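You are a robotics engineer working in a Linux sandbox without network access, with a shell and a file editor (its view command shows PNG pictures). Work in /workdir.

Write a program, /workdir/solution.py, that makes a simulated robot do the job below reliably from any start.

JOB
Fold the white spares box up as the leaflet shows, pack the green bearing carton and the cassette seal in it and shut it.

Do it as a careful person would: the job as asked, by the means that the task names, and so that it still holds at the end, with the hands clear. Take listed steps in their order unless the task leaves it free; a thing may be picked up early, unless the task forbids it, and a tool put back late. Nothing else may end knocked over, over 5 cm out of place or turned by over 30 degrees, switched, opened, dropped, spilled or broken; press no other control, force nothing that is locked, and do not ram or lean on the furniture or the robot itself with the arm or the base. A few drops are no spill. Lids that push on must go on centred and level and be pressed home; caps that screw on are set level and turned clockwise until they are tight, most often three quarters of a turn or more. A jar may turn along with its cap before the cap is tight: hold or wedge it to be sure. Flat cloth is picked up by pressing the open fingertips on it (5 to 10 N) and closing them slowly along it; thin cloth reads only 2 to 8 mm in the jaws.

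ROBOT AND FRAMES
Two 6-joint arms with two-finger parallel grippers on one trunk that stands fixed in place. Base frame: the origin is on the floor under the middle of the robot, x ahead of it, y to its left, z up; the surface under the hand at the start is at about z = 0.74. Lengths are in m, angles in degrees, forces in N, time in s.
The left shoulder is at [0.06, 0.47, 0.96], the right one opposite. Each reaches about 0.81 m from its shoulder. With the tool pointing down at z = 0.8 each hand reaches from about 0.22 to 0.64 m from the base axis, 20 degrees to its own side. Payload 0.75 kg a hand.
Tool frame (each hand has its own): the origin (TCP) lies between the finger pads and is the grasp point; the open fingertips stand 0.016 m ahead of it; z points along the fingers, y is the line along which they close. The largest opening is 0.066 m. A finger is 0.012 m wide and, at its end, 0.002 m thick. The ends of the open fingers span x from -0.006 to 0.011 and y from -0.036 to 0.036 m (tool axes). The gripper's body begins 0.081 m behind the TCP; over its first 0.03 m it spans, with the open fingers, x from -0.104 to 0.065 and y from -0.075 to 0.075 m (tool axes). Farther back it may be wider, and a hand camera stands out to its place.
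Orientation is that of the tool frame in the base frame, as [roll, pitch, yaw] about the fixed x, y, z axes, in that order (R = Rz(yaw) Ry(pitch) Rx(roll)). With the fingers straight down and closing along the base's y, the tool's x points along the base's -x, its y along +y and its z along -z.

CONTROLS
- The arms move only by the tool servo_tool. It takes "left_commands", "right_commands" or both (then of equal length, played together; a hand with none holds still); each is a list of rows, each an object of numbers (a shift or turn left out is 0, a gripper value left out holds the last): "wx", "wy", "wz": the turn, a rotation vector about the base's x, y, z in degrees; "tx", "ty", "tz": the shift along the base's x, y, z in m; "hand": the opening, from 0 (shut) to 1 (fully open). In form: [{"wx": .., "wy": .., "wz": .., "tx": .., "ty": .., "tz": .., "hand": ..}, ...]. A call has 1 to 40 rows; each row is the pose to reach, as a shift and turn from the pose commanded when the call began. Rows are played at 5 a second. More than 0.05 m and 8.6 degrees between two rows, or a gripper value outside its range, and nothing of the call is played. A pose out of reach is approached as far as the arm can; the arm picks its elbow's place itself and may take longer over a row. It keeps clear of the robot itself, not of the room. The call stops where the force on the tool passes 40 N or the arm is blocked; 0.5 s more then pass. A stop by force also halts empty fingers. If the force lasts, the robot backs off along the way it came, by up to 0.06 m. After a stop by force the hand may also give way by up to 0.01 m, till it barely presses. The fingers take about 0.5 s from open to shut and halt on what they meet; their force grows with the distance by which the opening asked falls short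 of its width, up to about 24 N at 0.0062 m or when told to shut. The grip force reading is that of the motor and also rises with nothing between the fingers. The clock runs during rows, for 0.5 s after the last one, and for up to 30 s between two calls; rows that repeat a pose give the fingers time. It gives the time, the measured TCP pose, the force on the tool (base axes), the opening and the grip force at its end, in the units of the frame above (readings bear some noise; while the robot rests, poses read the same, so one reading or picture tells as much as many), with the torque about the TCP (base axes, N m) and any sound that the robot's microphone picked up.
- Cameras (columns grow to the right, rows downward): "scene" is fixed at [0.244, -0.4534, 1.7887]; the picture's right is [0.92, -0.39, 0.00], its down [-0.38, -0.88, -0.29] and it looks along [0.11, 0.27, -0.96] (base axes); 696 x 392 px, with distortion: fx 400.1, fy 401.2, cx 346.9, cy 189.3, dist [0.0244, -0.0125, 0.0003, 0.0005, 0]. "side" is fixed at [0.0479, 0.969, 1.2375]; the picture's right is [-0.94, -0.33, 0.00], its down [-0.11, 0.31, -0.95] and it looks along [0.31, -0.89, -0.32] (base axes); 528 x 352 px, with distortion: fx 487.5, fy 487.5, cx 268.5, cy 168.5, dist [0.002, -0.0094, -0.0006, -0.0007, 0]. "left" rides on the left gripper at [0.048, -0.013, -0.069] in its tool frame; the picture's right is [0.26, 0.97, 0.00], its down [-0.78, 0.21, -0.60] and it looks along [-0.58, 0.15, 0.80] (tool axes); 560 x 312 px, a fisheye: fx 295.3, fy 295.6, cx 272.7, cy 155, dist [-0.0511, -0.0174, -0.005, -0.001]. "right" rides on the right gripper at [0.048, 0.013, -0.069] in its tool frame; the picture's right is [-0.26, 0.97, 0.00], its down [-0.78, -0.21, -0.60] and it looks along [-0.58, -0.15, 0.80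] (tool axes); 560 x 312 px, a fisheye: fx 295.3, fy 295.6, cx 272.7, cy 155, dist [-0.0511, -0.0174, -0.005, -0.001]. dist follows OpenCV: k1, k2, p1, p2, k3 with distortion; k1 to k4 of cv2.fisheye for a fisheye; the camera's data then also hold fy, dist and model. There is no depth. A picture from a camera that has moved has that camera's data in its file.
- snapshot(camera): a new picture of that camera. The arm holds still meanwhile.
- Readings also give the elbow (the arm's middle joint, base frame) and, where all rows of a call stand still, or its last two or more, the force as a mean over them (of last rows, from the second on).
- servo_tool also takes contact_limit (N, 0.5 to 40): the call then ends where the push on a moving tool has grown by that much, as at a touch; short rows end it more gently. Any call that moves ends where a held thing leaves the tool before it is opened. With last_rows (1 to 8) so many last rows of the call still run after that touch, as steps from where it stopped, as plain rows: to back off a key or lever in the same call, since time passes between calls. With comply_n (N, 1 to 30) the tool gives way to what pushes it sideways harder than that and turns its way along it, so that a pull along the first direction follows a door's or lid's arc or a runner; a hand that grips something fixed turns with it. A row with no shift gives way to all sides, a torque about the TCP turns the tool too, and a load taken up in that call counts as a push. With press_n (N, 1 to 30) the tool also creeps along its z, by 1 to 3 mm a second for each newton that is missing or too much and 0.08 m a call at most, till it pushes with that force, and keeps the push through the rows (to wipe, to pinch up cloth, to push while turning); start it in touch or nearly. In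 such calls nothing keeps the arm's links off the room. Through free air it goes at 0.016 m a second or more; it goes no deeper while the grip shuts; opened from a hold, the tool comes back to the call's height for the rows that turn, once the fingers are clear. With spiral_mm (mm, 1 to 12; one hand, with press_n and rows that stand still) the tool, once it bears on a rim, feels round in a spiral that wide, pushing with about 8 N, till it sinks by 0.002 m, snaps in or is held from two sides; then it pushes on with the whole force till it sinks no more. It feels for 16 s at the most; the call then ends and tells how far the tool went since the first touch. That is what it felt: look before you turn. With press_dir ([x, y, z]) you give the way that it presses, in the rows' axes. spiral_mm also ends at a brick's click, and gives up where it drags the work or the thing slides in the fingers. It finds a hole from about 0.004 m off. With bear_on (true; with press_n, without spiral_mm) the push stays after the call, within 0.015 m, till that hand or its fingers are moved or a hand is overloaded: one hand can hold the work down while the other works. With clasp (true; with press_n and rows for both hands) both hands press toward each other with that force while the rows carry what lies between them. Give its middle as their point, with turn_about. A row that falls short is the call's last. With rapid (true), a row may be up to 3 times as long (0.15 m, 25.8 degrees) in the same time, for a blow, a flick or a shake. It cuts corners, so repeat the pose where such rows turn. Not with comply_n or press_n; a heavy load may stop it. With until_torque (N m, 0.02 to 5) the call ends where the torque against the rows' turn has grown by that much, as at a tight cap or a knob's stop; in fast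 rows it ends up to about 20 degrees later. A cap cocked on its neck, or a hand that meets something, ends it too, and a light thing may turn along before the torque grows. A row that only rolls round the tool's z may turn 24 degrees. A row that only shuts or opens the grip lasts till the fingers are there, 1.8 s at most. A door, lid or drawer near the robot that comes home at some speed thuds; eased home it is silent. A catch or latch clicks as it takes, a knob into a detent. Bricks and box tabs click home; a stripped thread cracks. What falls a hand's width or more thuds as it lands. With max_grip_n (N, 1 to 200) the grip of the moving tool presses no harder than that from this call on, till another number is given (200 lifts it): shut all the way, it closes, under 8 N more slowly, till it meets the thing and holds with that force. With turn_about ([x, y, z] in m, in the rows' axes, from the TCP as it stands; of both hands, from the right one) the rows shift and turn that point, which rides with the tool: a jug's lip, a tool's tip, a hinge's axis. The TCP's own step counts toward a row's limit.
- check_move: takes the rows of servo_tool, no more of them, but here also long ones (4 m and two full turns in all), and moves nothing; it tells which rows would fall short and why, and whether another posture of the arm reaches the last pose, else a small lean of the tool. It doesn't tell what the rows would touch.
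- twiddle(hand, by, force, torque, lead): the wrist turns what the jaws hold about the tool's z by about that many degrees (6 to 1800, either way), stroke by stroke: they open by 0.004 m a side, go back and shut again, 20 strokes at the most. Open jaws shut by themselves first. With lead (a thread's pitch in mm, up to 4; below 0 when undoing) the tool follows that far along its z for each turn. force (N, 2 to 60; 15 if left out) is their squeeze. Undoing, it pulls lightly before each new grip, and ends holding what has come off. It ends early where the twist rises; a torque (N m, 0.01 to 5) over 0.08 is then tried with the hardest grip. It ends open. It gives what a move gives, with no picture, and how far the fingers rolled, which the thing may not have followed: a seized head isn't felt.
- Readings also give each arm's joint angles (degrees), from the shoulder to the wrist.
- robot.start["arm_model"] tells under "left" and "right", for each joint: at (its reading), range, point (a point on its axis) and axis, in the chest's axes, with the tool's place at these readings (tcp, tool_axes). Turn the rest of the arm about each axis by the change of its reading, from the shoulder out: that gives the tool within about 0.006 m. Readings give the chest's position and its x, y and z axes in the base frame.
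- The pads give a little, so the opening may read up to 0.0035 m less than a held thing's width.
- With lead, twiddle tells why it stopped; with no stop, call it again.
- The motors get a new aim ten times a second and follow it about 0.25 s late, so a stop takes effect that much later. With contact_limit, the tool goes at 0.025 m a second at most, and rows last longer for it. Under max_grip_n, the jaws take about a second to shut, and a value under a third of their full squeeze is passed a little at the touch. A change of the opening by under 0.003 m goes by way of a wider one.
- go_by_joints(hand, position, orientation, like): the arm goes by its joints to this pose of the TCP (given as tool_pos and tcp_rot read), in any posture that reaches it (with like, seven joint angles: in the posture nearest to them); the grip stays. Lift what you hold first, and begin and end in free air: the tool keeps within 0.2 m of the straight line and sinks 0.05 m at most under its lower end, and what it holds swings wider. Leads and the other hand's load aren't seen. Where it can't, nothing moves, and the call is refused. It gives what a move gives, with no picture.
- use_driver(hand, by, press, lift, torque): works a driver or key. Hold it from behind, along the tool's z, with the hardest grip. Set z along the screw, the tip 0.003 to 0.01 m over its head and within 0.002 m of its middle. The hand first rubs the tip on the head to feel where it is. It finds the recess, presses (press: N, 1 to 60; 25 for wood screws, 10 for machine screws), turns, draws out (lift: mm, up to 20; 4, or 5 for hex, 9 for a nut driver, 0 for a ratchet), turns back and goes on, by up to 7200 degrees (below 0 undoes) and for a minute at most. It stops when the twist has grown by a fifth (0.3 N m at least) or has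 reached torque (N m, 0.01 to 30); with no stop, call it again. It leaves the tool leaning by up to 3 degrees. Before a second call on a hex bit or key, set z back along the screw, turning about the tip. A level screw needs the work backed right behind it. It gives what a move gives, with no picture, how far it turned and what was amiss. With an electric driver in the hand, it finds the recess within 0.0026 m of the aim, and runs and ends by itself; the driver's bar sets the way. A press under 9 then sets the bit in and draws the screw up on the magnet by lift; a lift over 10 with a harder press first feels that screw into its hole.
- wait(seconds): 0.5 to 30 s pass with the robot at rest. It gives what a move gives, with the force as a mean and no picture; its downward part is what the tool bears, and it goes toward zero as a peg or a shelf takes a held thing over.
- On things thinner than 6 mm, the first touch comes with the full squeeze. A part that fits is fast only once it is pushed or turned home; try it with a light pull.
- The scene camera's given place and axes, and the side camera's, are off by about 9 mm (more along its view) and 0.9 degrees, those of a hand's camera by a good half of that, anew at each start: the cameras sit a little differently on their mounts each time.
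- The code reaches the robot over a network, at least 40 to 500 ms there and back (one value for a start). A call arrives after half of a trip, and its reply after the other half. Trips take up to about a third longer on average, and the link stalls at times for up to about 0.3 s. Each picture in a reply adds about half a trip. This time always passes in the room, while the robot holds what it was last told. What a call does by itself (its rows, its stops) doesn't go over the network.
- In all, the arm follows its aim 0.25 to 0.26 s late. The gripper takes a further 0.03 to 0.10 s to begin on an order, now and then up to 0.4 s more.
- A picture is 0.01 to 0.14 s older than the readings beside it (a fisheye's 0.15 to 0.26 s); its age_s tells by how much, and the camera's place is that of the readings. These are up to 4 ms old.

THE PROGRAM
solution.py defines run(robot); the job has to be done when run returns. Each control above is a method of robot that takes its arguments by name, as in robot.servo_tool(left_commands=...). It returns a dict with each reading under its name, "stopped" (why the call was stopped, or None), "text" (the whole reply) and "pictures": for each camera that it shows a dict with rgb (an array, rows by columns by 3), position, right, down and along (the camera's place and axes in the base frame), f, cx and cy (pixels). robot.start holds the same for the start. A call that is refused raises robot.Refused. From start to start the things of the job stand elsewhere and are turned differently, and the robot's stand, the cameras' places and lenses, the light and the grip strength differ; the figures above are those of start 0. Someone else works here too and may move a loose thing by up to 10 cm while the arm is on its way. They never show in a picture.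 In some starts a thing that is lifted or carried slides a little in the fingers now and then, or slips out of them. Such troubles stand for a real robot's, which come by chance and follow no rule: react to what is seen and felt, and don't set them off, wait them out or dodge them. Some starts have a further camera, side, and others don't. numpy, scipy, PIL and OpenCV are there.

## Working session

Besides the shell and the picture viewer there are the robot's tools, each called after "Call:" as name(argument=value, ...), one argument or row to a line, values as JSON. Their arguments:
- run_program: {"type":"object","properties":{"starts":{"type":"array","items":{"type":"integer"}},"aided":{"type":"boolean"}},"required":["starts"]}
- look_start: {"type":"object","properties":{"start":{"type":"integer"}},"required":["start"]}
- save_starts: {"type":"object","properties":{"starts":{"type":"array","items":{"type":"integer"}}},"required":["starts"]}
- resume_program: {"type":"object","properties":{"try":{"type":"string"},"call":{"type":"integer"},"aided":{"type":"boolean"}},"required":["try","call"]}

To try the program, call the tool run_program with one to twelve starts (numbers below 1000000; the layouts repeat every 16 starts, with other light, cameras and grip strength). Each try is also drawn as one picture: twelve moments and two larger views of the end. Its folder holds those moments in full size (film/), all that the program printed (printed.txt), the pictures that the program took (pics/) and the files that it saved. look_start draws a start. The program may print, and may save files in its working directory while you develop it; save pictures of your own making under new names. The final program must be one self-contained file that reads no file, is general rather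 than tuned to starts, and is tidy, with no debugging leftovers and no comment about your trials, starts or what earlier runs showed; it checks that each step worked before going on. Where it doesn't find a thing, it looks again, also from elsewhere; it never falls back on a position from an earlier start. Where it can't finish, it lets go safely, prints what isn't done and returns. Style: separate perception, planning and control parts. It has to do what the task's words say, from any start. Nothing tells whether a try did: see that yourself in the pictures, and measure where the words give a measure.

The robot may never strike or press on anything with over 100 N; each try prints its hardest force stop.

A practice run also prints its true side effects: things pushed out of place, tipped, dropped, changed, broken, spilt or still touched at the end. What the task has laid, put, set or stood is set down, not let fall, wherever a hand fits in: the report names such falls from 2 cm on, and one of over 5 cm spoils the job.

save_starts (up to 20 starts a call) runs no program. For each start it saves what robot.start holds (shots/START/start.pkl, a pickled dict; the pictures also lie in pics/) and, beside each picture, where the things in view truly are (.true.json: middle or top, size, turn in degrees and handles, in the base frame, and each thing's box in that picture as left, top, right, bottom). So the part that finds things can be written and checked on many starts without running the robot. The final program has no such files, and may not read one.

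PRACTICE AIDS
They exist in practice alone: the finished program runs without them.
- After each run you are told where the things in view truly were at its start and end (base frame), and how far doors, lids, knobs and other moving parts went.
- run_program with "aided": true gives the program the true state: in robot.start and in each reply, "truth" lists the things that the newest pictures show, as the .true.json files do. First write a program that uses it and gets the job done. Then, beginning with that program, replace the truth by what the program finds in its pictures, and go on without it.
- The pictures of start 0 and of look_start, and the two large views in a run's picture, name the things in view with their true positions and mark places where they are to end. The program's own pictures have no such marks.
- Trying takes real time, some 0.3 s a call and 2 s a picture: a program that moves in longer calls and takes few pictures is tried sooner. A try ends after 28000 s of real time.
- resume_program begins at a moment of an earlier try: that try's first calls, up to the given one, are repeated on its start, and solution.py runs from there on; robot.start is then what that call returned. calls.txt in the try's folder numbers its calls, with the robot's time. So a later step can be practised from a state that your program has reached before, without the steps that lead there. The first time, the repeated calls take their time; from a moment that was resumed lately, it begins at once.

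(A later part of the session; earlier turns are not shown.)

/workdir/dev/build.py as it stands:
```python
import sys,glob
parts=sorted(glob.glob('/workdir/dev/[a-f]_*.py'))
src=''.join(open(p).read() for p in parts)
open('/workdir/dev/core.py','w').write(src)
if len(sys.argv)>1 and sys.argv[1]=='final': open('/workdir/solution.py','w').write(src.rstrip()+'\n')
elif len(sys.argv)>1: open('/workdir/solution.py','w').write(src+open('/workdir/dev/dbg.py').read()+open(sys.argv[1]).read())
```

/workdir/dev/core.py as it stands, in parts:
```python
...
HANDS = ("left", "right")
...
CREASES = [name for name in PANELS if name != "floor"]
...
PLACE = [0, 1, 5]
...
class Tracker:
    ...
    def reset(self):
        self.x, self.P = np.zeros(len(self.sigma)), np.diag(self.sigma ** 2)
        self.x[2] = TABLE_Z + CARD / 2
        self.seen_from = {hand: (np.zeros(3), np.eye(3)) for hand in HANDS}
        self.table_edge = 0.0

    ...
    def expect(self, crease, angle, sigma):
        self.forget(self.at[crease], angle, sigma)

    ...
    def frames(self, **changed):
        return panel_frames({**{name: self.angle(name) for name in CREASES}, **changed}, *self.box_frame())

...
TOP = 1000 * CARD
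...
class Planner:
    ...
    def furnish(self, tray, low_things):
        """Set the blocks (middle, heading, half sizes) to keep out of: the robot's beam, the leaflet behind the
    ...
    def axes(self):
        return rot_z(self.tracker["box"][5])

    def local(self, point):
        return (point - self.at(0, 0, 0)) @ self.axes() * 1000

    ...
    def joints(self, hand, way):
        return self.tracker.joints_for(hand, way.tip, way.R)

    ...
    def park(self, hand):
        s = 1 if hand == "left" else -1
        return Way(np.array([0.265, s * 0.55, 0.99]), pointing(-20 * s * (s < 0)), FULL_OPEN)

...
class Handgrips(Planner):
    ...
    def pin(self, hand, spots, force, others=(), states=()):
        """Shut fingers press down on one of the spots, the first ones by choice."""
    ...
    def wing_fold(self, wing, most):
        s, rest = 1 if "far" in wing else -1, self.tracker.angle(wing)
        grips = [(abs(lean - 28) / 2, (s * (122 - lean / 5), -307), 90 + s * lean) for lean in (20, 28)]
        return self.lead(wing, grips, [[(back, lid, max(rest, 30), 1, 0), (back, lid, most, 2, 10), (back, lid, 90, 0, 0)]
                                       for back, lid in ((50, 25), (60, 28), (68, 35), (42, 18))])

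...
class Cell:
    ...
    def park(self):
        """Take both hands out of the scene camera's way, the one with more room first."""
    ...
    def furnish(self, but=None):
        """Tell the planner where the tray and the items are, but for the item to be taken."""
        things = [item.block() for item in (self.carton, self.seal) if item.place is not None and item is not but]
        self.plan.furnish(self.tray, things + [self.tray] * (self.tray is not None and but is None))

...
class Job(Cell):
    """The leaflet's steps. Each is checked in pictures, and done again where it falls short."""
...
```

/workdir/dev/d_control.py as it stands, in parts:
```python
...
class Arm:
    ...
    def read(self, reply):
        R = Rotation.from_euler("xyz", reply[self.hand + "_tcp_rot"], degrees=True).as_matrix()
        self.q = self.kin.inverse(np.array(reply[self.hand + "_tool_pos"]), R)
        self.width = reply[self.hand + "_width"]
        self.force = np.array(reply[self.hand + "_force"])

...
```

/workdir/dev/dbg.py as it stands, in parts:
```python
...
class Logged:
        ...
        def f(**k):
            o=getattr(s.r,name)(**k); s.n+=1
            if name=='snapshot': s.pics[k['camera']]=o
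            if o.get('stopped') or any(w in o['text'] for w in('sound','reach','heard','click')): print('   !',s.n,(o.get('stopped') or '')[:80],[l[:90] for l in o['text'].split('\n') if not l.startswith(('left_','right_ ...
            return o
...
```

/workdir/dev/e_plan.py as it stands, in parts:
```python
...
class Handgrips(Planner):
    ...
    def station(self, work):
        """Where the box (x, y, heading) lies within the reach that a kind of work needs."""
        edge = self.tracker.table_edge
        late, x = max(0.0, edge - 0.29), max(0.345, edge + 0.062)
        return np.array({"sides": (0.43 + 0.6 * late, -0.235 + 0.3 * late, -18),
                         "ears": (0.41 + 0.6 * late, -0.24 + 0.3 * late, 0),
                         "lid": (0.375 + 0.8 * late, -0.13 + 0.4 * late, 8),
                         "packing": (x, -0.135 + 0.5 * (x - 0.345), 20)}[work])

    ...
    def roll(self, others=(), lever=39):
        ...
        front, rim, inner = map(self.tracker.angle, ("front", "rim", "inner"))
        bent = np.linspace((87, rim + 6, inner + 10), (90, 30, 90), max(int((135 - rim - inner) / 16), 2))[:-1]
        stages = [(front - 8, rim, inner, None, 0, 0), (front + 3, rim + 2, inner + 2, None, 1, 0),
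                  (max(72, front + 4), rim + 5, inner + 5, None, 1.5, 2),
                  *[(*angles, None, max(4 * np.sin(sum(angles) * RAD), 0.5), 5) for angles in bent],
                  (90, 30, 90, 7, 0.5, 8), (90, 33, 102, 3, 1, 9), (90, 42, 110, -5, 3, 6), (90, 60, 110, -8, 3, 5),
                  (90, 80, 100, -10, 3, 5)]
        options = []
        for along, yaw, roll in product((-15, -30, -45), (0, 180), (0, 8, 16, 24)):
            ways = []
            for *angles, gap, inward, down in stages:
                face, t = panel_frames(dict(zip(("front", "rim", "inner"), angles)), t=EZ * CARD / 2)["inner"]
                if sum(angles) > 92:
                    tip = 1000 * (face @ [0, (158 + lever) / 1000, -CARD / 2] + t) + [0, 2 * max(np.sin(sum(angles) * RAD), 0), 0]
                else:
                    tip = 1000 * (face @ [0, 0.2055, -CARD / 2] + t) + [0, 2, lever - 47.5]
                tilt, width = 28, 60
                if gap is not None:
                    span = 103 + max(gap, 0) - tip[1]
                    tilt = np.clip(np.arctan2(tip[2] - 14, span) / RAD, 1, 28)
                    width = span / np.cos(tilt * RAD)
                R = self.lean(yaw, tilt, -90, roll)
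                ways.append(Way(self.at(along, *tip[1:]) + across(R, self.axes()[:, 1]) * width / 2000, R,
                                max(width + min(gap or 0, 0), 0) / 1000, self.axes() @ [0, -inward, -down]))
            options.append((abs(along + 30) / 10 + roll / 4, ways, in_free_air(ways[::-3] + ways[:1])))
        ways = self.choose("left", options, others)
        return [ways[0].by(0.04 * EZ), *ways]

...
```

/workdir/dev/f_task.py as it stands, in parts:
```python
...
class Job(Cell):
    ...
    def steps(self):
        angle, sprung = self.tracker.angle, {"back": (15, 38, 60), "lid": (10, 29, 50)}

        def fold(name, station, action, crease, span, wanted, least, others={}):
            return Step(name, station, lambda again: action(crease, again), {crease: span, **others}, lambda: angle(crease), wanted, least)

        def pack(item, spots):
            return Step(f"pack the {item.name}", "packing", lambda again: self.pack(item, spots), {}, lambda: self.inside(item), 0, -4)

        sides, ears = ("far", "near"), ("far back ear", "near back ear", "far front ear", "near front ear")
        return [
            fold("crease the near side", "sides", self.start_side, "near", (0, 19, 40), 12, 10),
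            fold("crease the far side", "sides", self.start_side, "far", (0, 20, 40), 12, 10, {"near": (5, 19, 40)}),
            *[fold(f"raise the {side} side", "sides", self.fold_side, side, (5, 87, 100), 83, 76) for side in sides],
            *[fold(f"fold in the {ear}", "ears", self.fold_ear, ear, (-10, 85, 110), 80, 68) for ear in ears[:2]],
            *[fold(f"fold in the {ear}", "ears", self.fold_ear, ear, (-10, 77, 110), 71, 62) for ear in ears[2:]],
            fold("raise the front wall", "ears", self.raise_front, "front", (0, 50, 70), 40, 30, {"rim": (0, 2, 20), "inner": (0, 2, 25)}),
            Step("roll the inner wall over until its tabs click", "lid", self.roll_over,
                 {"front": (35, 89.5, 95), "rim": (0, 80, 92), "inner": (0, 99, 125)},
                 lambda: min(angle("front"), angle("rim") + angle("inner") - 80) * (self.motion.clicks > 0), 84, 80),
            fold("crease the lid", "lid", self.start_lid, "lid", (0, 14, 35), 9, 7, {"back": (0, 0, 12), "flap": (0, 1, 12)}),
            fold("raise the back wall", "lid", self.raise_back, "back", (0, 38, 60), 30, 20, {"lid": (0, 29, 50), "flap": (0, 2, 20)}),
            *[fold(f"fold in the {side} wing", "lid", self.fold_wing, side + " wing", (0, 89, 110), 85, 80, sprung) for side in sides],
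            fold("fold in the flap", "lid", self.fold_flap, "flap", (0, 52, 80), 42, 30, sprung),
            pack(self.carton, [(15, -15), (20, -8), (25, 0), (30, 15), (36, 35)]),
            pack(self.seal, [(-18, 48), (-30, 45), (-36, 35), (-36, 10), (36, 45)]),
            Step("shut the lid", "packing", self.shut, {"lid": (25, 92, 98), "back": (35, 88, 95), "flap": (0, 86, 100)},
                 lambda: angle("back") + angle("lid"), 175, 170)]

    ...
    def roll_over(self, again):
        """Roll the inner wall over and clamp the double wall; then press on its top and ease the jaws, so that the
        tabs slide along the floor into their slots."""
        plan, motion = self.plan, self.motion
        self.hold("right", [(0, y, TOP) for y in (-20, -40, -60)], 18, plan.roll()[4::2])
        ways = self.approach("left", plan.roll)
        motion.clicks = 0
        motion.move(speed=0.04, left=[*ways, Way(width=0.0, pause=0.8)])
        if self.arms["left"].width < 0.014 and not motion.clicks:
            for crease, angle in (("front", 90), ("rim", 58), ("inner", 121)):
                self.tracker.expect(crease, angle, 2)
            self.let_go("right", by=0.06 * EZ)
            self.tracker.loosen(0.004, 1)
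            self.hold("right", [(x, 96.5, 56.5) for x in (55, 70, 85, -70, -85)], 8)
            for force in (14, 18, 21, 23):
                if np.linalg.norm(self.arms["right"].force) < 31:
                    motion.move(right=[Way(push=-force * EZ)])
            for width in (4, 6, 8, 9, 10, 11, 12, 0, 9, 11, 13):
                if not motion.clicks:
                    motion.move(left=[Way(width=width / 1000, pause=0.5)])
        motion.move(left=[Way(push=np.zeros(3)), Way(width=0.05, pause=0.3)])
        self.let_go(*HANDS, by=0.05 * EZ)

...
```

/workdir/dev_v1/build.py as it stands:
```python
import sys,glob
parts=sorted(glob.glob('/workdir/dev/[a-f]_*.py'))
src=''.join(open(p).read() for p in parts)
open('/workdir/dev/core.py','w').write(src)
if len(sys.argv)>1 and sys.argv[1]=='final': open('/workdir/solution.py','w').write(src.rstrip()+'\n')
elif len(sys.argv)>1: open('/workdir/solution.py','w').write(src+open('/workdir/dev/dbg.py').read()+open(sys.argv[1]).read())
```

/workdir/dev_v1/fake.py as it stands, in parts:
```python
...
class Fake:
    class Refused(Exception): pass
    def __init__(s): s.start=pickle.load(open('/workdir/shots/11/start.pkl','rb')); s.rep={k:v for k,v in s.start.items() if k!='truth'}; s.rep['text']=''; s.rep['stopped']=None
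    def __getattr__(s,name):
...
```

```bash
def _dumps_ok():
    import sys,types
    m=Tracker.__module__
    if m not in sys.modules or not hasattr(sys.modules[m],'Tracker'):
        mod=types.ModuleType('solx'); mod.__dict__.update(globals()); sys.modules['solx']=mod
        for v in list(globals().values()):
            if isinstance(v,type) and v.__module__==m: v.__module__='solx'
def begin(robot,ck=None):
    _dumps_ok(); CUR.clear()
    if ck:
        c,n=_U(open(glob.glob(f'/workdir/runs/{ck[0]}*/ck_{ck[1]}.pkl')[0],'rb')).load()
        c.motion.robot=Logged(robot,n); c.motion.reply=robot.start
    else: c=Job(Logged(robot))
    CUR.append(c); return c
def where(c,tag='',hands=HANDS):
    s=f'{N():4d}    {tag}'
    for h in hands:
        p=c.plan.local(c.motion.pose(h)[0]); a=c.plan.local(c.motion.aim(h)[0]); s+=f' | {h[0]} {p.round().astype(int)} e{(p-a).round(1)} F{c.arms[h].force.round().astype(int)} w{c.arms[h].width*1e3:.0f}'
    A=true_angles(c.motion.reply); b=true_box(c.motion.reply)
    if A: s+=' '+' '.join(f'{short(k)}={v:.0f}' for k,v in sorted(A.items()) if abs(v-SHOWN.get(k,0))>1.6)+(f' [{b[0]*1e3:.0f} {b[1]*1e3:.0f} {b[2]*1e3:.0f} {b[3]:.0f} {b[4]:.0f}]' if b is not None else '')
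    SHOWN.update({k:v for k,v in A.items() if abs(v-SHOWN.get(k,0))>1.6}); print(s)
_call=Motion.call; _move=Motion.move; INFREE=[0]
def _move2(s,speed=0.12,spin=28,free=(),**paths):
    if free or not CUR or not VERB[0]: return _move(s,speed,spin,free,**paths)
    if len(paths)==1 and VERB[0]>1:
        (h,ways),=paths.items()
        for k in range(0,len(ways),VERB[0]-1): _move(s,speed,spin,free,**{h:ways[k:k+VERB[0]-1]}); where(CUR[0],f'w{k}',[h])
        return
    _move(s,speed,spin,free,**paths); where(CUR[0],'mv',list(paths))
Motion.move=_move2
_choose=Planner.choose
def _choose2(s,hand,options,others=(),touching=True):
    t=time.time(); who=traceback.extract_stack()[-2].name
    try: r=_choose(s,hand,options,others,touching)
    except Setback:
        print('        choose',who,hand,'failed',round(s.least_room))
        other=s.other_balls(hand,others)
        res=sorted(((min(rs:=[s.room(hand,s.joints(hand,w),w.width,other,f,touching) for w,f in p]),i,rs,p) for i,(_,_,p) in enumerate(options)),key=lambda e:-e[0])
        for _,i,rs,p in res[:2]:
            j=int(np.argmin(rs)); print('          option',i,np.round(rs),'worst q',s.joints(hand,p[j][0]).round(),'tip',s.local(p[j][0].tip).round())
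        raise
    way=r if isinstance(r,Way) else r[0]; R=s.axes().T@way.R
    d=f'{who} {hand} room {s.least_room:.0f} tilt {np.degrees(np.arccos(np.clip(-R[2,2],-1,1))):.0f} to {bearing_of(R[:,2]):.0f} br {bearing_of(-R[:,0]):.0f}'
    if d!=SHOWN.get(who) and (s.least_room<VERB[0]*6 or VERB[0]>1): print(f'        {d} tip {s.local(way.tip).round()} ({time.time()-t:.1f}s)')
    SHOWN[who]=d; return r
Planner.choose=_choose2
_find=Item.find
def _find2(s,cam,limits,within=np.inf):
    r=_find(s,cam,limits,within)
    if CUR:
        T=[t for t in things(CUR[0].motion.robot.pics.get(cam.name,{})) if s.name in t['name']]
        if cam.name!='scene' or not r or SHOWN.get(s.name) is None or np.abs(SHOWN[s.name]-s.place)[:2].max()>.004:
            print(f'{N():4d}    {s.name} by {cam.name}: {r} q{s.quality:.2f}',s.place,'true',(T[0]['centre'],T[0].get('yaw')) if T else '')
        SHOWN[s.name]=s.place
    return r
Item.find=_find2
_co=Job.carry_out
def _co2(s,step):
    k=[x.name for x in s.steps()].index(step.name); save(s,str(k))
    print(f'== {k} {step.name}: call {N()} t={s.motion.reply.get("time_s",0):.0f}'); _co(s,step)
    if k>=STOP[0]: raise GiveUp('asked to stop')
Job.carry_out=_co2; STOP=[99]
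def auto(ck=None,stop=99,verb=1):
    def run(robot):
        STOP[0]=stop; VERB[0]=verb; c=begin(robot,ck)
        if not ck: c.run()
        else:
            try:
                for step in c.steps()[ck[1]:]: c.carry_out(step)
            except GiveUp as e: print('GIVEUP',e)
        save(c,'end'); print('END call',N(),'t',c.motion.reply.get('time_s'),{short(k):round(c.tracker.angle(k)) for k in CREASES})
    return run
E
cat > dev/fake.py <<'E'
"""Kinematic stand-in for the robot: checks all plans offline on layouts. usage: fake.py starts..."""
import sys,pickle,json,glob,numpy as np,os,types,time
os.chdir('/workdir/tmp')
mod=types.ModuleType('solx'); sys.modules['solx']=mod; G=mod.__dict__
exec(compile(open('/workdir/dev/core.py').read()+open('/workdir/dev/dbg.py').read(),'solution.py','exec'),G)
globals().update({k:v for k,v in G.items() if k[0]!='_'})
class Fake:
    class Refused(Exception): pass
    def __init__(s,n): s.start=pickle.load(open(f'/workdir/shots/{n}/start.pkl','rb')); s.rep={k:v for k,v in s.start.items() if k!='truth'}; s.rep['text']=''; s.rep['stopped']=None
def call(m,name,**k): return m.robot.r.rep
def send(m,plans):
    m.robot.n+=1; m.rows=getattr(m,'rows',0)+max(map(len,plans.values()))
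    for h,p in plans.items():
        a=m.arms[h]; a.aim,a.lag,a.aim_width,a.push,a.told=p[-1]; a.q=a.aim.copy(); a.width=a.aim_width
        if a.width==0 and getattr(CUR[0],'now',None) and h=='left': a.width=CUR[0].now.size
        if h=='left' and abs(a.width-.010)<1e-6: m.clicks=2
Motion.call=call; Motion.send=send; Motion.move=G['_move']; G['save']=lambda *a:None
def survey(c,doubts):
    c.park()
    if not c.failed:
        for k,v in doubts.items(): c.tracker.expect(k,v[1],1)
    if doubts: c.travel('right',c.plan.view_of(next(iter(doubts)),[])); c.park()
    c.now=None; c.furnish()
def attempt(c,action,doubts):
    c.failed=False
    try: action()
    except Setback as e: print('   SETBACK',e); c.draw_back()
    c.survey(doubts)
def find_item(c,item): c.now=item
Job.survey=survey; Job.attempt=attempt; Cell.peek=lambda *a,**k:None; Cell.find_item=find_item; Cell.picture=lambda c,n:None; Item.find=lambda *a:True
def co(c,step):
    goal=c.plan.station(step.station); print('  -',step.name) if os.environ.get('V') else None
    if (np.abs(c.tracker.x[PLACE]-goal)>(.014,.014,5)).any(): c.attempt(lambda:c.move_box(goal),{})
    c.attempt(lambda:step.action(0),step.doubts)
for n in map(int,sys.argv[1:]):
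    t=time.time(); rb=Fake(n); c=begin(rb); tr=c.tracker; T={}; SHOWN.clear(); VERB[0]=float(os.environ.get('ROOM',0.5))
    for q in glob.glob(f'/workdir/shots/{n}/pics/*.true.json'):
        j=json.load(open(q)); T.update({t['name']:t for t in (j['things'] if isinstance(j,dict) else j)})
    cam=tr.take_in('scene',rb.start['pictures']['scene']); tr.table_edge=find_table_edge(cam)
    b=T['white spares box']; tr.x[PLACE]=*b['centre'][:2],wrap(b['yaw']-180)
    for it,k in((c.carton,'green bearing carton'),(c.seal,'cassette seal')): it.place=np.array([*T[k]['centre'][:2],T[k]['yaw']])
    tray=[v for k,v in T.items() if 'tray' in k][0]; c.tray=(np.array([*tray['centre'][:2],TABLE_Z]),tray['yaw'],np.array([*np.array(tray['size'][:2])/2+.003,.013]))
    c.furnish(); print('layout',n,'edge',round(tr.table_edge,3))
    c.motion.go(**{h:[c.plan.park(h)] for h in HANDS})
    for step in c.steps(): co(c,step)
    print('   rows',c.motion.rows,'sim s',c.motion.rows/5,'cpu',round(time.time()-t))
E
python dev/build.py; python dev/fake.py 11
```

```text
layout 11 edge 0.268
        pin left room -2 tilt 30 to -76 br 65 tip [ 70. 187.   5.] (0.2s)
        choose pin right failed -6
          option 691 [-6.] worst q [  37.   58.   65.   54.   48. -107.] tip [ 86. 100.  60.]
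          option 457 [-9.] worst q [  37.   56.   69.   55.   48. -109.] tip [ 71. 100.  60.]
   SETBACK the right hand finds no posture with enough room
        choose lead right failed -53
          option 0 [-53.  17.  15.  15.  41.  27.  51.  39.] worst q [  7.  64.  15.  25. 120.   4.] tip [ 137. -222.  223.]
          option 3 [-53.  17.  18.  21.  45. -53.  44.  44.] worst q [  7.  64.  15.  25. 120.   4.] tip [ 137. -222.  223.]
   SETBACK the right hand finds no posture with enough room
        front_stop left room 2 tilt 24 to -90 br 0 tip [  0. 133.  30.] (0.0s)
   rows 4751 sim s 950.2 cpu 24
```

```bash
cd /workdir; cat > tmp/st.py <<'E'
import sys; sys.path.insert(0,'/workdir/dev')
from core import *
import pickle
st=pickle.load(open('/workdir/shots/11/start.pkl','rb'))
class R: start=st
c=Job(R); tr,plan=c.tracker,c.plan
def put(h,w): a=c.arms[h]; a.q=a.aim=plan.joints(h,w); a.width=w.width
def setup(place,edge=.26,**A):
    tr.reset(); tr.x[PLACE]=place; tr.table_edge=edge; plan.furnish(None,[])
    for k in CREASES: tr.expect(k,A.get(k.replace(' ','_'),{'far':88,'near':88,'front':90,'rim':80,'inner':99}.get(k,86 if 'ear' in k[-3:] and k!='near' else 0)),1)
    for h in HANDS: put(h,plan.park(h))
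def room(f):
    try: r=f(); return round(plan.least_room),r
    except Setback: return round(plan.least_room),None
def held(f):
    a,w=room(f)
    if w is None: return a,
    b,p=room(lambda:plan.pin('left',[(-10,30,TOP),(-30,40,TOP),(-40,55,TOP)],16,w[::-3],[tr.frames(),tr.frames(back=91,lid=30)]))
    if p is None: return a,b
    put('left',p[1]); d,_=room(f); put('left',plan.park('left')); return a,b,d
E
cat > tmp/s1.py <<'E'
from st import *
for x,y,e in((.375,-.13,.26),(.36,-.13,.26),(.415,-.11,.34),(.405,-.11,.34)):
  for yaw in(8,0,-8,-16):
    out=f'{x,y,yaw}'
    setup((x,y,yaw),e); out+=f' start {held(plan.lid_start)}'
    setup((x,y,yaw),e,lid=14); out+=f' back {held(plan.back_raise)}'
    setup((x,y,yaw),e,back=38,lid=29); out+=f' fw {held(lambda:plan.wing_fold("far wing",158))} nw {held(lambda:plan.wing_fold("near wing",158))} flap {held(plan.flap_fold)}'
    print(out)
for x,y,e in((.375,-.13,.26),(.415,-.11,.34)):
  for yaw in(16,8,0,-8):
    setup((x,y,yaw),e,front=50,rim=2,inner=2); a,w=room(plan.roll); out=f'{x,y,yaw} roll {a}'
    if w:
        b,p=room(lambda:plan.pin('right',[(0,y,TOP) for y in(-20,-40,-60)],18,w[4::2])); put('left',w[-1])
        for k,v in(('front',90),('rim',58),('inner',121)): tr.expect(k,v,1)
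        R=plan.axes().T@w[-1].R; out+=f' tip {plan.local(w[-1].tip).round()} z {R[:,2].round(2)} x {R[:,0].round(2)} pin {b} top'
        for x0 in(55,70,85,-70,-85): out+=f' {room(lambda:plan.pin("right",[(x0,96.5,56.5)],8))[0]}'
    print(out)
E
cd tmp; python s1.py
```

```text
(0.375, -0.13, 8) start (12, 7, 12) back (11, 7, 11) fw (-53,) nw (12, 7, 12) flap (11, 7, 11)
(0.375, -0.13, 0) start (12, 7, 12) back (12, 7, 12) fw (12, 7, 12) nw (9, 7, 9) flap (7, 7, 7)
(0.375, -0.13, -8) start (12, 9, 12) back (10, 9, 10) fw (12, 9, 12) nw (8, 9, 8) flap (1, 9, 1)
(0.375, -0.13, -16) start (12, 10, 12) back (1, 10, 1) fw (12, 10, 12) nw (11, 10, 11) flap (-56,)
(0.36, -0.13, 8) start (12, 7, 12) back (12, 7, 12) fw (7, 7, 7) nw (10, 7, 10) flap (12, 7, 1)
(0.36, -0.13, 0) start (12, 9, 12) back (12, 9, 12) fw (12, 9, 12) nw (7, 9, 7) flap (8, 9, 8)
(0.36, -0.13, -8) start (12, 9, 12) back (11, 9, 11) fw (12, 9, 12) nw (7, 9, 7) flap (1, 9, 1)
(0.36, -0.13, -16) start (12, 11, 12) back (-3, 11, -3) fw (12, 11, 12) nw (11, 11, 11) flap (-55,)
(0.415, -0.11, 8) start (12, 6, 12) back (11, 6, 11) fw (-68,) nw (12, 6, 12) flap (11, 6, 10)
(0.415, -0.11, 0) start (12, 7, 12) back (2, 7, 2) fw (-51,) nw (10, 7, 10) flap (3, 7, 2)
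(0.415, -0.11, -8) start (12, 9, 12) back (-68,) fw (12, 9, 12) nw (12, 9, 12) flap (-56,)
(0.415, -0.11, -16) start (11, 9, 11) back (-70,) fw (12, 9, 12) nw (12, 9, 12) flap (-68,)
(0.405, -0.11, 8) start (12, 7, 12) back (12, 7, 12) fw (-68,) nw (12, 7, 12) flap (11, 7, 10)
(0.405, -0.11, 0) start (12, 8, 12) back (6, 8, 6) fw (8, 8, 8) nw (11, 8, 11) flap (4, 8, 2)
(0.405, -0.11, -8) start (12, 10, 12) back (-53,) fw (9, 10, 9) nw (12, 10, 12) flap (-55,)
(0.405, -0.11, -16) start (10, 10, 10) back (-70,) fw (12, 10, 12) nw (12, 10, 12) flap (-66,)
(0.375, -0.13, 16) roll 4 tip [-30.  99.  14.] z [ 0.   -0.02 -1.  ] x [-1. -0. -0.] pin 12 top -18 -21 -14 -28 -22
(0.375, -0.13, 8) roll 7 tip [-30.  99.  14.] z [ 0.   -0.02 -1.  ] x [-1. -0. -0.] pin 12 top -19 -16 -9 -29 -17
(0.375, -0.13, 0) roll 9 tip [-45.  99.  14.] z [ 0.   -0.02 -1.  ] x [-1. -0. -0.] pin 12 top -12 -7 -3 -31 -30
(0.375, -0.13, -8) roll 12 tip [-45.  99.  14.] z [ 0.14 -0.02 -0.99] x [-0.99 -0.   -0.14] pin 12 top -6 -2 4 -32 -35
(0.415, -0.11, 16) roll 7 tip [-30.  99.  14.] z [ 0.   -0.02 -1.  ] x [-1. -0. -0.] pin 12 top -21 -22 -16 -28 -15
(0.415, -0.11, 8) roll 8 tip [-45.  99.  14.] z [ 0.   -0.02 -1.  ] x [-1. -0. -0.] pin 12 top -18 -10 -7 -31 -29
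(0.415, -0.11, 0) roll 10 tip [-30.  99.  14.] z [ 0.14 -0.02 -0.99] x [-0.99 -0.   -0.14] pin 12 top -10 -8 -7 -34 -32
(0.415, -0.11, -8) roll 12 tip [-45.  99.  14.] z [ 0.14 -0.02 -0.99] x [-0.99 -0.   -0.14] pin 12 top -6 -3 8 -31 -34
```

```bash
cd /workdir; sed -i 's/for along, yaw, roll in product((-15, -30, -45), (0, 180), (0, 8, 16, 24)):/for along, roll in product((-15, -30, -45), (0, 8, 16, 24)):/; s/R = self.lean(yaw, tilt, -90, roll)/R = self.lean(180, tilt, -90, roll)/' dev/e_plan.py; python dev/build.py; cat > tmp/s1.py <<'E'
from st import *
for x,y,e in((.365,-.13,.26),(.405,-.11,.34)):
  for yaw in(8,0,-5,-10):
    setup((x,y,yaw),e,front=50,rim=2,inner=2); a,w=room(plan.roll); out=f'{x,y,yaw} roll {a}'
    if w:
        b,p=room(lambda:plan.pin('right',[(0,y,TOP) for y in(-20,-40,-60)],18,w[4::2])); put('left',w[-1])
        for k,v in(('front',90),('rim',58),('inner',121)): tr.expect(k,v,1)
        R=plan.axes().T@w[-1].R; out+=f' tip {plan.local(w[-1].tip).round()} z {R[:,2].round(2)} x {R[:,0].round(2)} pin {b} top'
        for x0 in(55,70,85,-70,-85): out+=f' {room(lambda:plan.pin("right",[(x0,96.5,56.5)],8))[0]}'
    print(out)
for x,y,e in((.345,-.135,.26),(.36,-.128,.296),(.40,-.108,.34)):
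  for yaw in(15,20,25):
    setup((x,y,yaw),e,back=38,lid=29); print(x,y,yaw,f'flap {held(plan.flap_fold)}')
E
cd tmp; python s1.py
```

```text
(0.365, -0.13, 8) roll 6 tip [-15.  99.  14.] z [-0.   -0.02 -1.  ] x [ 1. -0. -0.] pin 12 top -16 -9 0 -15 -17
(0.365, -0.13, 0) roll 1 tip [-30.  99.  14.] z [-0.   -0.02 -1.  ] x [ 1. -0. -0.] pin 12 top 2 10 12 -31 -21
(0.365, -0.13, -5) roll -54
(0.365, -0.13, -10) roll -58
(0.405, -0.11, 8) roll 7 tip [-30.  99.  14.] z [-0.   -0.02 -1.  ] x [ 1. -0. -0.] pin 12 top -10 -1 11 -25 -15
(0.405, -0.11, 0) roll -53
(0.405, -0.11, -5) roll -57
(0.405, -0.11, -10) roll -61
0.345 -0.135 15 flap (12, 5, 12)
0.345 -0.135 20 flap (12, 5, 12)
0.345 -0.135 25 flap (12, 5, 12)
0.36 -0.128 15 flap (12, 5, 12)
0.36 -0.128 20 flap (12, 5, 12)
0.36 -0.128 25 flap (12, 5, 12)
0.4 -0.108 15 flap (12, 7, 1)
0.4 -0.108 20 flap (12, 3, 12)
0.4 -0.108 25 flap (12, 4, 12)
```

```bash
cd /workdir; python - <<'E'
exec(open('tmp/sub.py').read()) if False else None
open('tmp/sub.py','w').write('''def sub(path,*pairs):
    s=open(path).read()
    for a,b in pairs:
        assert a in s,(path,a)
        s=s.replace(a,b)
    open(path,'w').write(s)
''')
exec(open('tmp/sub.py').read())
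sub('dev/e_plan.py',('''"lid": (0.375 + 0.8 * late, -0.13 + 0.4 * late, 8),''','''"walls": (0.37 + 0.7 * late, -0.13 + 0.4 * late, 9),
                         "wings": (0.365 + 0.8 * late, -0.13 + 0.4 * late, -4),'''),
("options.append((abs(along + 30) / 10 + roll / 4,","options.append((abs(along + 45) / 5 + roll / 4,"))
sub('dev/f_task.py',('wing", "lid", self.fold_wing','wing", "wings", self.fold_wing'),('"fold in the flap", "lid"','"fold in the flap", "packing"'),
('click", "lid",','click", "walls",'),('"crease the lid", "lid"','"crease the lid", "walls"'),('"raise the back wall", "lid"','"raise the back wall", "walls"'),
("[(0, y, TOP) for y in (-20, -40, -60)]","[(-20, y, TOP) for y in (-20, -40, -60)]"),("for x in (55, 70, 85, -70, -85)]","for x in (55, 70, 83)]"))
E
python dev/build.py; (python dev/fake.py 0 1 2 3 4 5 6 7 > tmp/f0.txt 2>&1 &) ; python dev/fake.py 8 9 10 11 12 13 14 15 > tmp/f1.txt 2>&1; sleep 8; cat tmp/f0.txt tmp/f1.txt | grep -v rows | cut -c1-130
```

```text
layout 8 edge 0.296
        pin left room -3 tilt 30 to -76 br 65 tip [ 70. 187.   5.] (0.2s)
        choose roll left failed -9
          option 0 [-4. 20. 20. 21. 18. 11.] worst q [-60.  71.  37.  -0.  71. 111.] tip [-15.  99.  14.]
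          option 4 [-6.  9. 11. 20. 16. -1.] worst q [-62.  69.  40.  -0.  70. 109.] tip [-30.  99.  14.]
   SETBACK the left hand finds no posture with enough room
        front_stop left room 2 tilt 24 to -90 br 0 tip [  0. 133.  30.] (0.0s)
layout 9 edge 0.276
        pin left room -2 tilt 30 to -76 br 65 tip [ 70. 187.   5.] (0.2s)
        roll left room -6 tilt 28 to -90 br 180 tip [-30. 206.  50.] (0.0s)
Traceback (most recent call last):
  File "/workdir/dev/fake.py", line 45, in <module>
    for step in c.steps(): co(c,step)
                           ~~^^^^^^^^
  File "/workdir/dev/fake.py", line 34, in co
    c.attempt(lambda:step.action(0),step.doubts)
    ~~~~~~~~~^^^^^^^^^^^^^^^^^^^^^^^^^^^^^^^^^^^
  File "/workdir/dev/fake.py", line 28, in attempt
    c.survey(doubts)
    ~~~~~~~~^^^^^^^^
  File "/workdir/dev/fake.py", line 19, in survey
    c.park()
    ~~~~~~^^
  File "solution.py", line 1529, in park
    CUR.append(c); return c
        ^^^^^^^^^^^^^^^^^^^
solx.GiveUp: the hands cannot get clear
```

```bash
cd /workdir; cat tmp/f0.txt | cut -c1-130; V=1 python dev/fake.py 9 2>&1 | tail -22 | head -8; python - <<'E'
import json,glob
for n in range(16):
    T={}
    for q in glob.glob(f'shots/{n}/pics/*.true.json'):
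        j=json.load(open(q)); T.update({t['name']:t for t in (j['things'] if isinstance(j,dict) else j)})
    print(n,[(k[:9],[round(x,2) for x in v['centre'][:2]],round(v.get('yaw',0))) for k,v in T.items() if not k.startswith('white') and 'seal' not in k and 'carton' not in k])
print({k:v.get('size') for k,v in T.items() if not k.startswith('white')})
E
```

```text
  - fold in the near front ear
        pin left room -2 tilt 30 to -76 br 65 tip [ 70. 187.   5.] (0.2s)
  - raise the front wall
  - roll the inner wall over until its tabs click
        roll left room -6 tilt 28 to -90 br 180 tip [-30. 206.  50.] (0.0s)
Traceback (most recent call last):
  File "/workdir/dev/fake.py", line 45, in <module>
    for step in c.steps(): co(c,step)
0 [('blue orde', [0.39, 0.14], -152), ('box leafl', [0.78, -0.22], -88)]
1 [('blue orde', [0.41, 0.23], -140)]
2 [('blue orde', [0.55, 0.26], 65), ('teal t-sh', [0.42, 0.55], 0), ('grey laun', [0.53, 0.54], -180)]
3 [('blue orde', [0.44, 0.11], -106)]
4 []
5 [('blue orde', [0.45, 0.27], 71)]
6 [('blue orde', [0.4, 0.35], 84)]
7 [('teal t-sh', [0.42, 0.55], 0), ('grey laun', [0.53, 0.54], 180)]
8 [('blue orde', [0.59, 0.28], 54)]
9 [('blue orde', [0.49, 0.29], 93)]
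10 [('blue orde', [0.52, 0.19], -74)]
11 [('blue orde', [0.42, 0.13], -15)]
12 [('blue orde', [0.5, 0.2], 100)]
13 [('blue orde', [0.49, 0.13], -40)]
14 [('blue orde', [0.4, 0.11], 58)]
15 [('teal t-sh', [0.47, 0.6], 0)]
{'green bearing carton': [0.056, 0.056, 0.02], 'cassette seal': [0.053, 0.053, 0.016], 'teal t-shirt': None}
```

```bash
cd /workdir; sed -i 's/18, plan.roll()\[4::2\])/18, plan.roll()[:2:-2])/' dev/f_task.py; python dev/build.py; pkill -f fake.py; export OMP_NUM_THREADS=1 OPENBLAS_NUM_THREADS=1; python dev/fake.py 0 1 2 3 4 5 6 7 > tmp/f0.txt 2>&1 & python dev/fake.py 8 9 10 11 12 13 14 15 > tmp/f1.txt 2>&1; wait; cat tmp/f0.txt tmp/f1.txt | grep -v "rows\|front_stop left room [12]\|tip \[ 70. 187" | cut -c1-130
```

```text
layout 0 edge 0.236
        pin right room -3 tilt 43 to 91 br 32 tip [ 85. 100.  60.] (0.4s)
layout 1 edge 0.244
        pin right room -3 tilt 43 to 91 br 32 tip [ 85. 100.  60.] (0.4s)
layout 2 edge 0.232
        choose drag left failed -7
          option 20 [-7. 14.  4.] worst q [-65.  47.  93.   5.  17.  -8.] tip [-75. 124.   5.]
          option 10 [-22.  24.   3.] worst q [-65.  44.  95.   3.  29.  -8.] tip [-75. 175.   4.]
   SETBACK the left hand finds no posture with enough room
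        choose tip_up right failed -68
          option 0 [-68. -68.] worst q [39. 94.  0. 41. 88. 95.] tip [114.  62.   7.]
          option 1 [-68. -68.] worst q [42. 93.  0. 33. 89. 99.] tip [114.  63.   6.]
   SETBACK the right hand finds no posture with enough room
        choose drag left failed -7
          option 20 [-7. 14.  4.] worst q [-65.  47.  93.   5.  17.  -8.] tip [-75. 124.   5.]
          option 10 [-22.  24.   3.] worst q [-65.  44.  95.   3.  29.  -8.] tip [-75. 175.   4.]
   SETBACK the left hand finds no posture with enough room
        choose pin right failed -7
          option 114 [ 3. -7.] worst q [54. 74. 38.  0. 38. 30.] tip [115.  91.   5.]
          option 348 [ 5. -9.] worst q [52. 72. 43.  0. 36. 30.] tip [115.  71.   5.]
   SETBACK the right hand finds no posture with enough room
        choose drag left failed -7
          option 20 [-7. 14.  4.] worst q [-65.  47.  93.   5.  17.  -8.] tip [-75. 124.   5.]
          option 10 [-22.  24.   3.] worst q [-65.  44.  95.   3.  29.  -8.] tip [-75. 175.   4.]
   SETBACK the left hand finds no posture with enough room
        choose side_fold right failed -68
          option 0 [-68. -68.  15.   7.  18.] worst q [ 46.  90.   0.   0.  90. -73.] tip [119.   0.   3.]
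          option 1 [-68. -68.  18.   4.  19.] worst q [ 43.  90.   0.   0.  90. -76.] tip [119. -40.   3.]
   SETBACK the right hand finds no posture with enough room
        choose side_grip right failed -68
          option 0 [-68.  22.] worst q [ 45.  89.   0.   1.  94. -74.] tip [102. -20.  20.]
          option 1 [-68.  26.] worst q [ 41.  89.   0.  12.  91. -78.] tip [102. -20.  20.]
   SETBACK the right hand finds no posture with enough room
        choose side_fold right failed -68
          option 25 [ 26.  33.  20. -63.  12.] worst q [ 39.  90.  11.  26. 124. -83.] tip [-71. -36.  26.]
          option 10 [ 26.  33.  20. -63.  12.] worst q [ 39.  90.  11.  26. 124.  97.] tip [-71. -36.  26.]
   SETBACK the right hand finds no posture with enough room
        pin right room -3 tilt 43 to 91 br 32 tip [ 85. 100.  60.] (0.4s)
        packing left room 2 tilt 23 to -42 br -42 tip [361. 260.   8.] (0.1s)
layout 3 edge 0.248
        pin right room -3 tilt 43 to 91 br 32 tip [ 85. 100.  60.] (0.4s)
Traceback (most recent call last):
  File "/workdir/dev/fake.py", line 42, in <module>
    tray=[v for k,v in T.items() if 'tray' in k][0]; c.tray=(np.array([*tray['centre'][:2],TABLE_Z]),tray['yaw'],np.array([*np.arr
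         ~~~~~~~~~~~~~~~~~~~~~~~~~~~~~~~~~~~~~~~^^^
IndexError: list index out of range
layout 8 edge 0.296
        pin right room -3 tilt 43 to 91 br 32 tip [ 85. 100.  60.] (0.4s)
layout 9 edge 0.276
        pin right room -3 tilt 43 to 91 br 32 tip [ 85. 100.  60.] (0.4s)
layout 10 edge 0.236
        pin right room -3 tilt 43 to 91 br 32 tip [ 85. 100.  60.] (0.4s)
layout 11 edge 0.268
        pin right room -3 tilt 43 to 91 br 32 tip [ 85. 100.  60.] (0.4s)
layout 12 edge 0.288
        pin right room -3 tilt 43 to 91 br 32 tip [ 85. 100.  60.] (0.4s)
layout 13 edge 0.336
        packing left room 1 tilt 23 to -57 br -57 tip [127. 167.   8.] (0.1s)
layout 14 edge 0.236
        pin right room -3 tilt 43 to 91 br 32 tip [ 85. 100.  60.] (0.4s)
        packing left room 2 tilt 23 to -49 br -49 tip [164. 167.   8.] (0.1s)
Traceback (most recent call last):
  File "/workdir/dev/fake.py", line 42, in <module>
    tray=[v for k,v in T.items() if 'tray' in k][0]; c.tray=(np.array([*tray['centre'][:2],TABLE_Z]),tray['yaw'],np.array([*np.arr
         ~~~~~~~~~~~~~~~~~~~~~~~~~~~~~~~~~~~~~~~^^^
IndexError: list index out of range
```

```bash
cd /workdir; ls; ls dev runs | tail -40; wc -l dev/*.py
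```

```text
dev
dev_v1
pics
runs
shots
solution.py
start0
tmp
009_start12
010_start12
011_start7
012_start7
013_start7
014_start7
015_start12
016_start12
017_start12
018_start12
019_start12
020_start7
021_start7
022_start7
023_start7
024_start11
025_start11
026_start11
027_start11
028_start11
029_start11
030_start11
031_start11
032_start11
033_start11
034_start11
035_start11
036_start11
037_start11
038_start1
038_start11
038_start7
039_start11
040_start11
041_start11
042_start11
043_start11
044_start11
045_start11
046_start11
   197 dev/a_geom.py
   114 dev/b_box.py
   119 dev/base.py
    48 dev/boxm.py
     6 dev/build.py
   509 dev/c_percept.py
  1896 dev/core.py
   165 dev/d_control.py
   127 dev/dbg.py
   493 dev/e_plan.py
   418 dev/f_task.py
    46 dev/fake.py
    21 dev/tools.py
  4159 total
```

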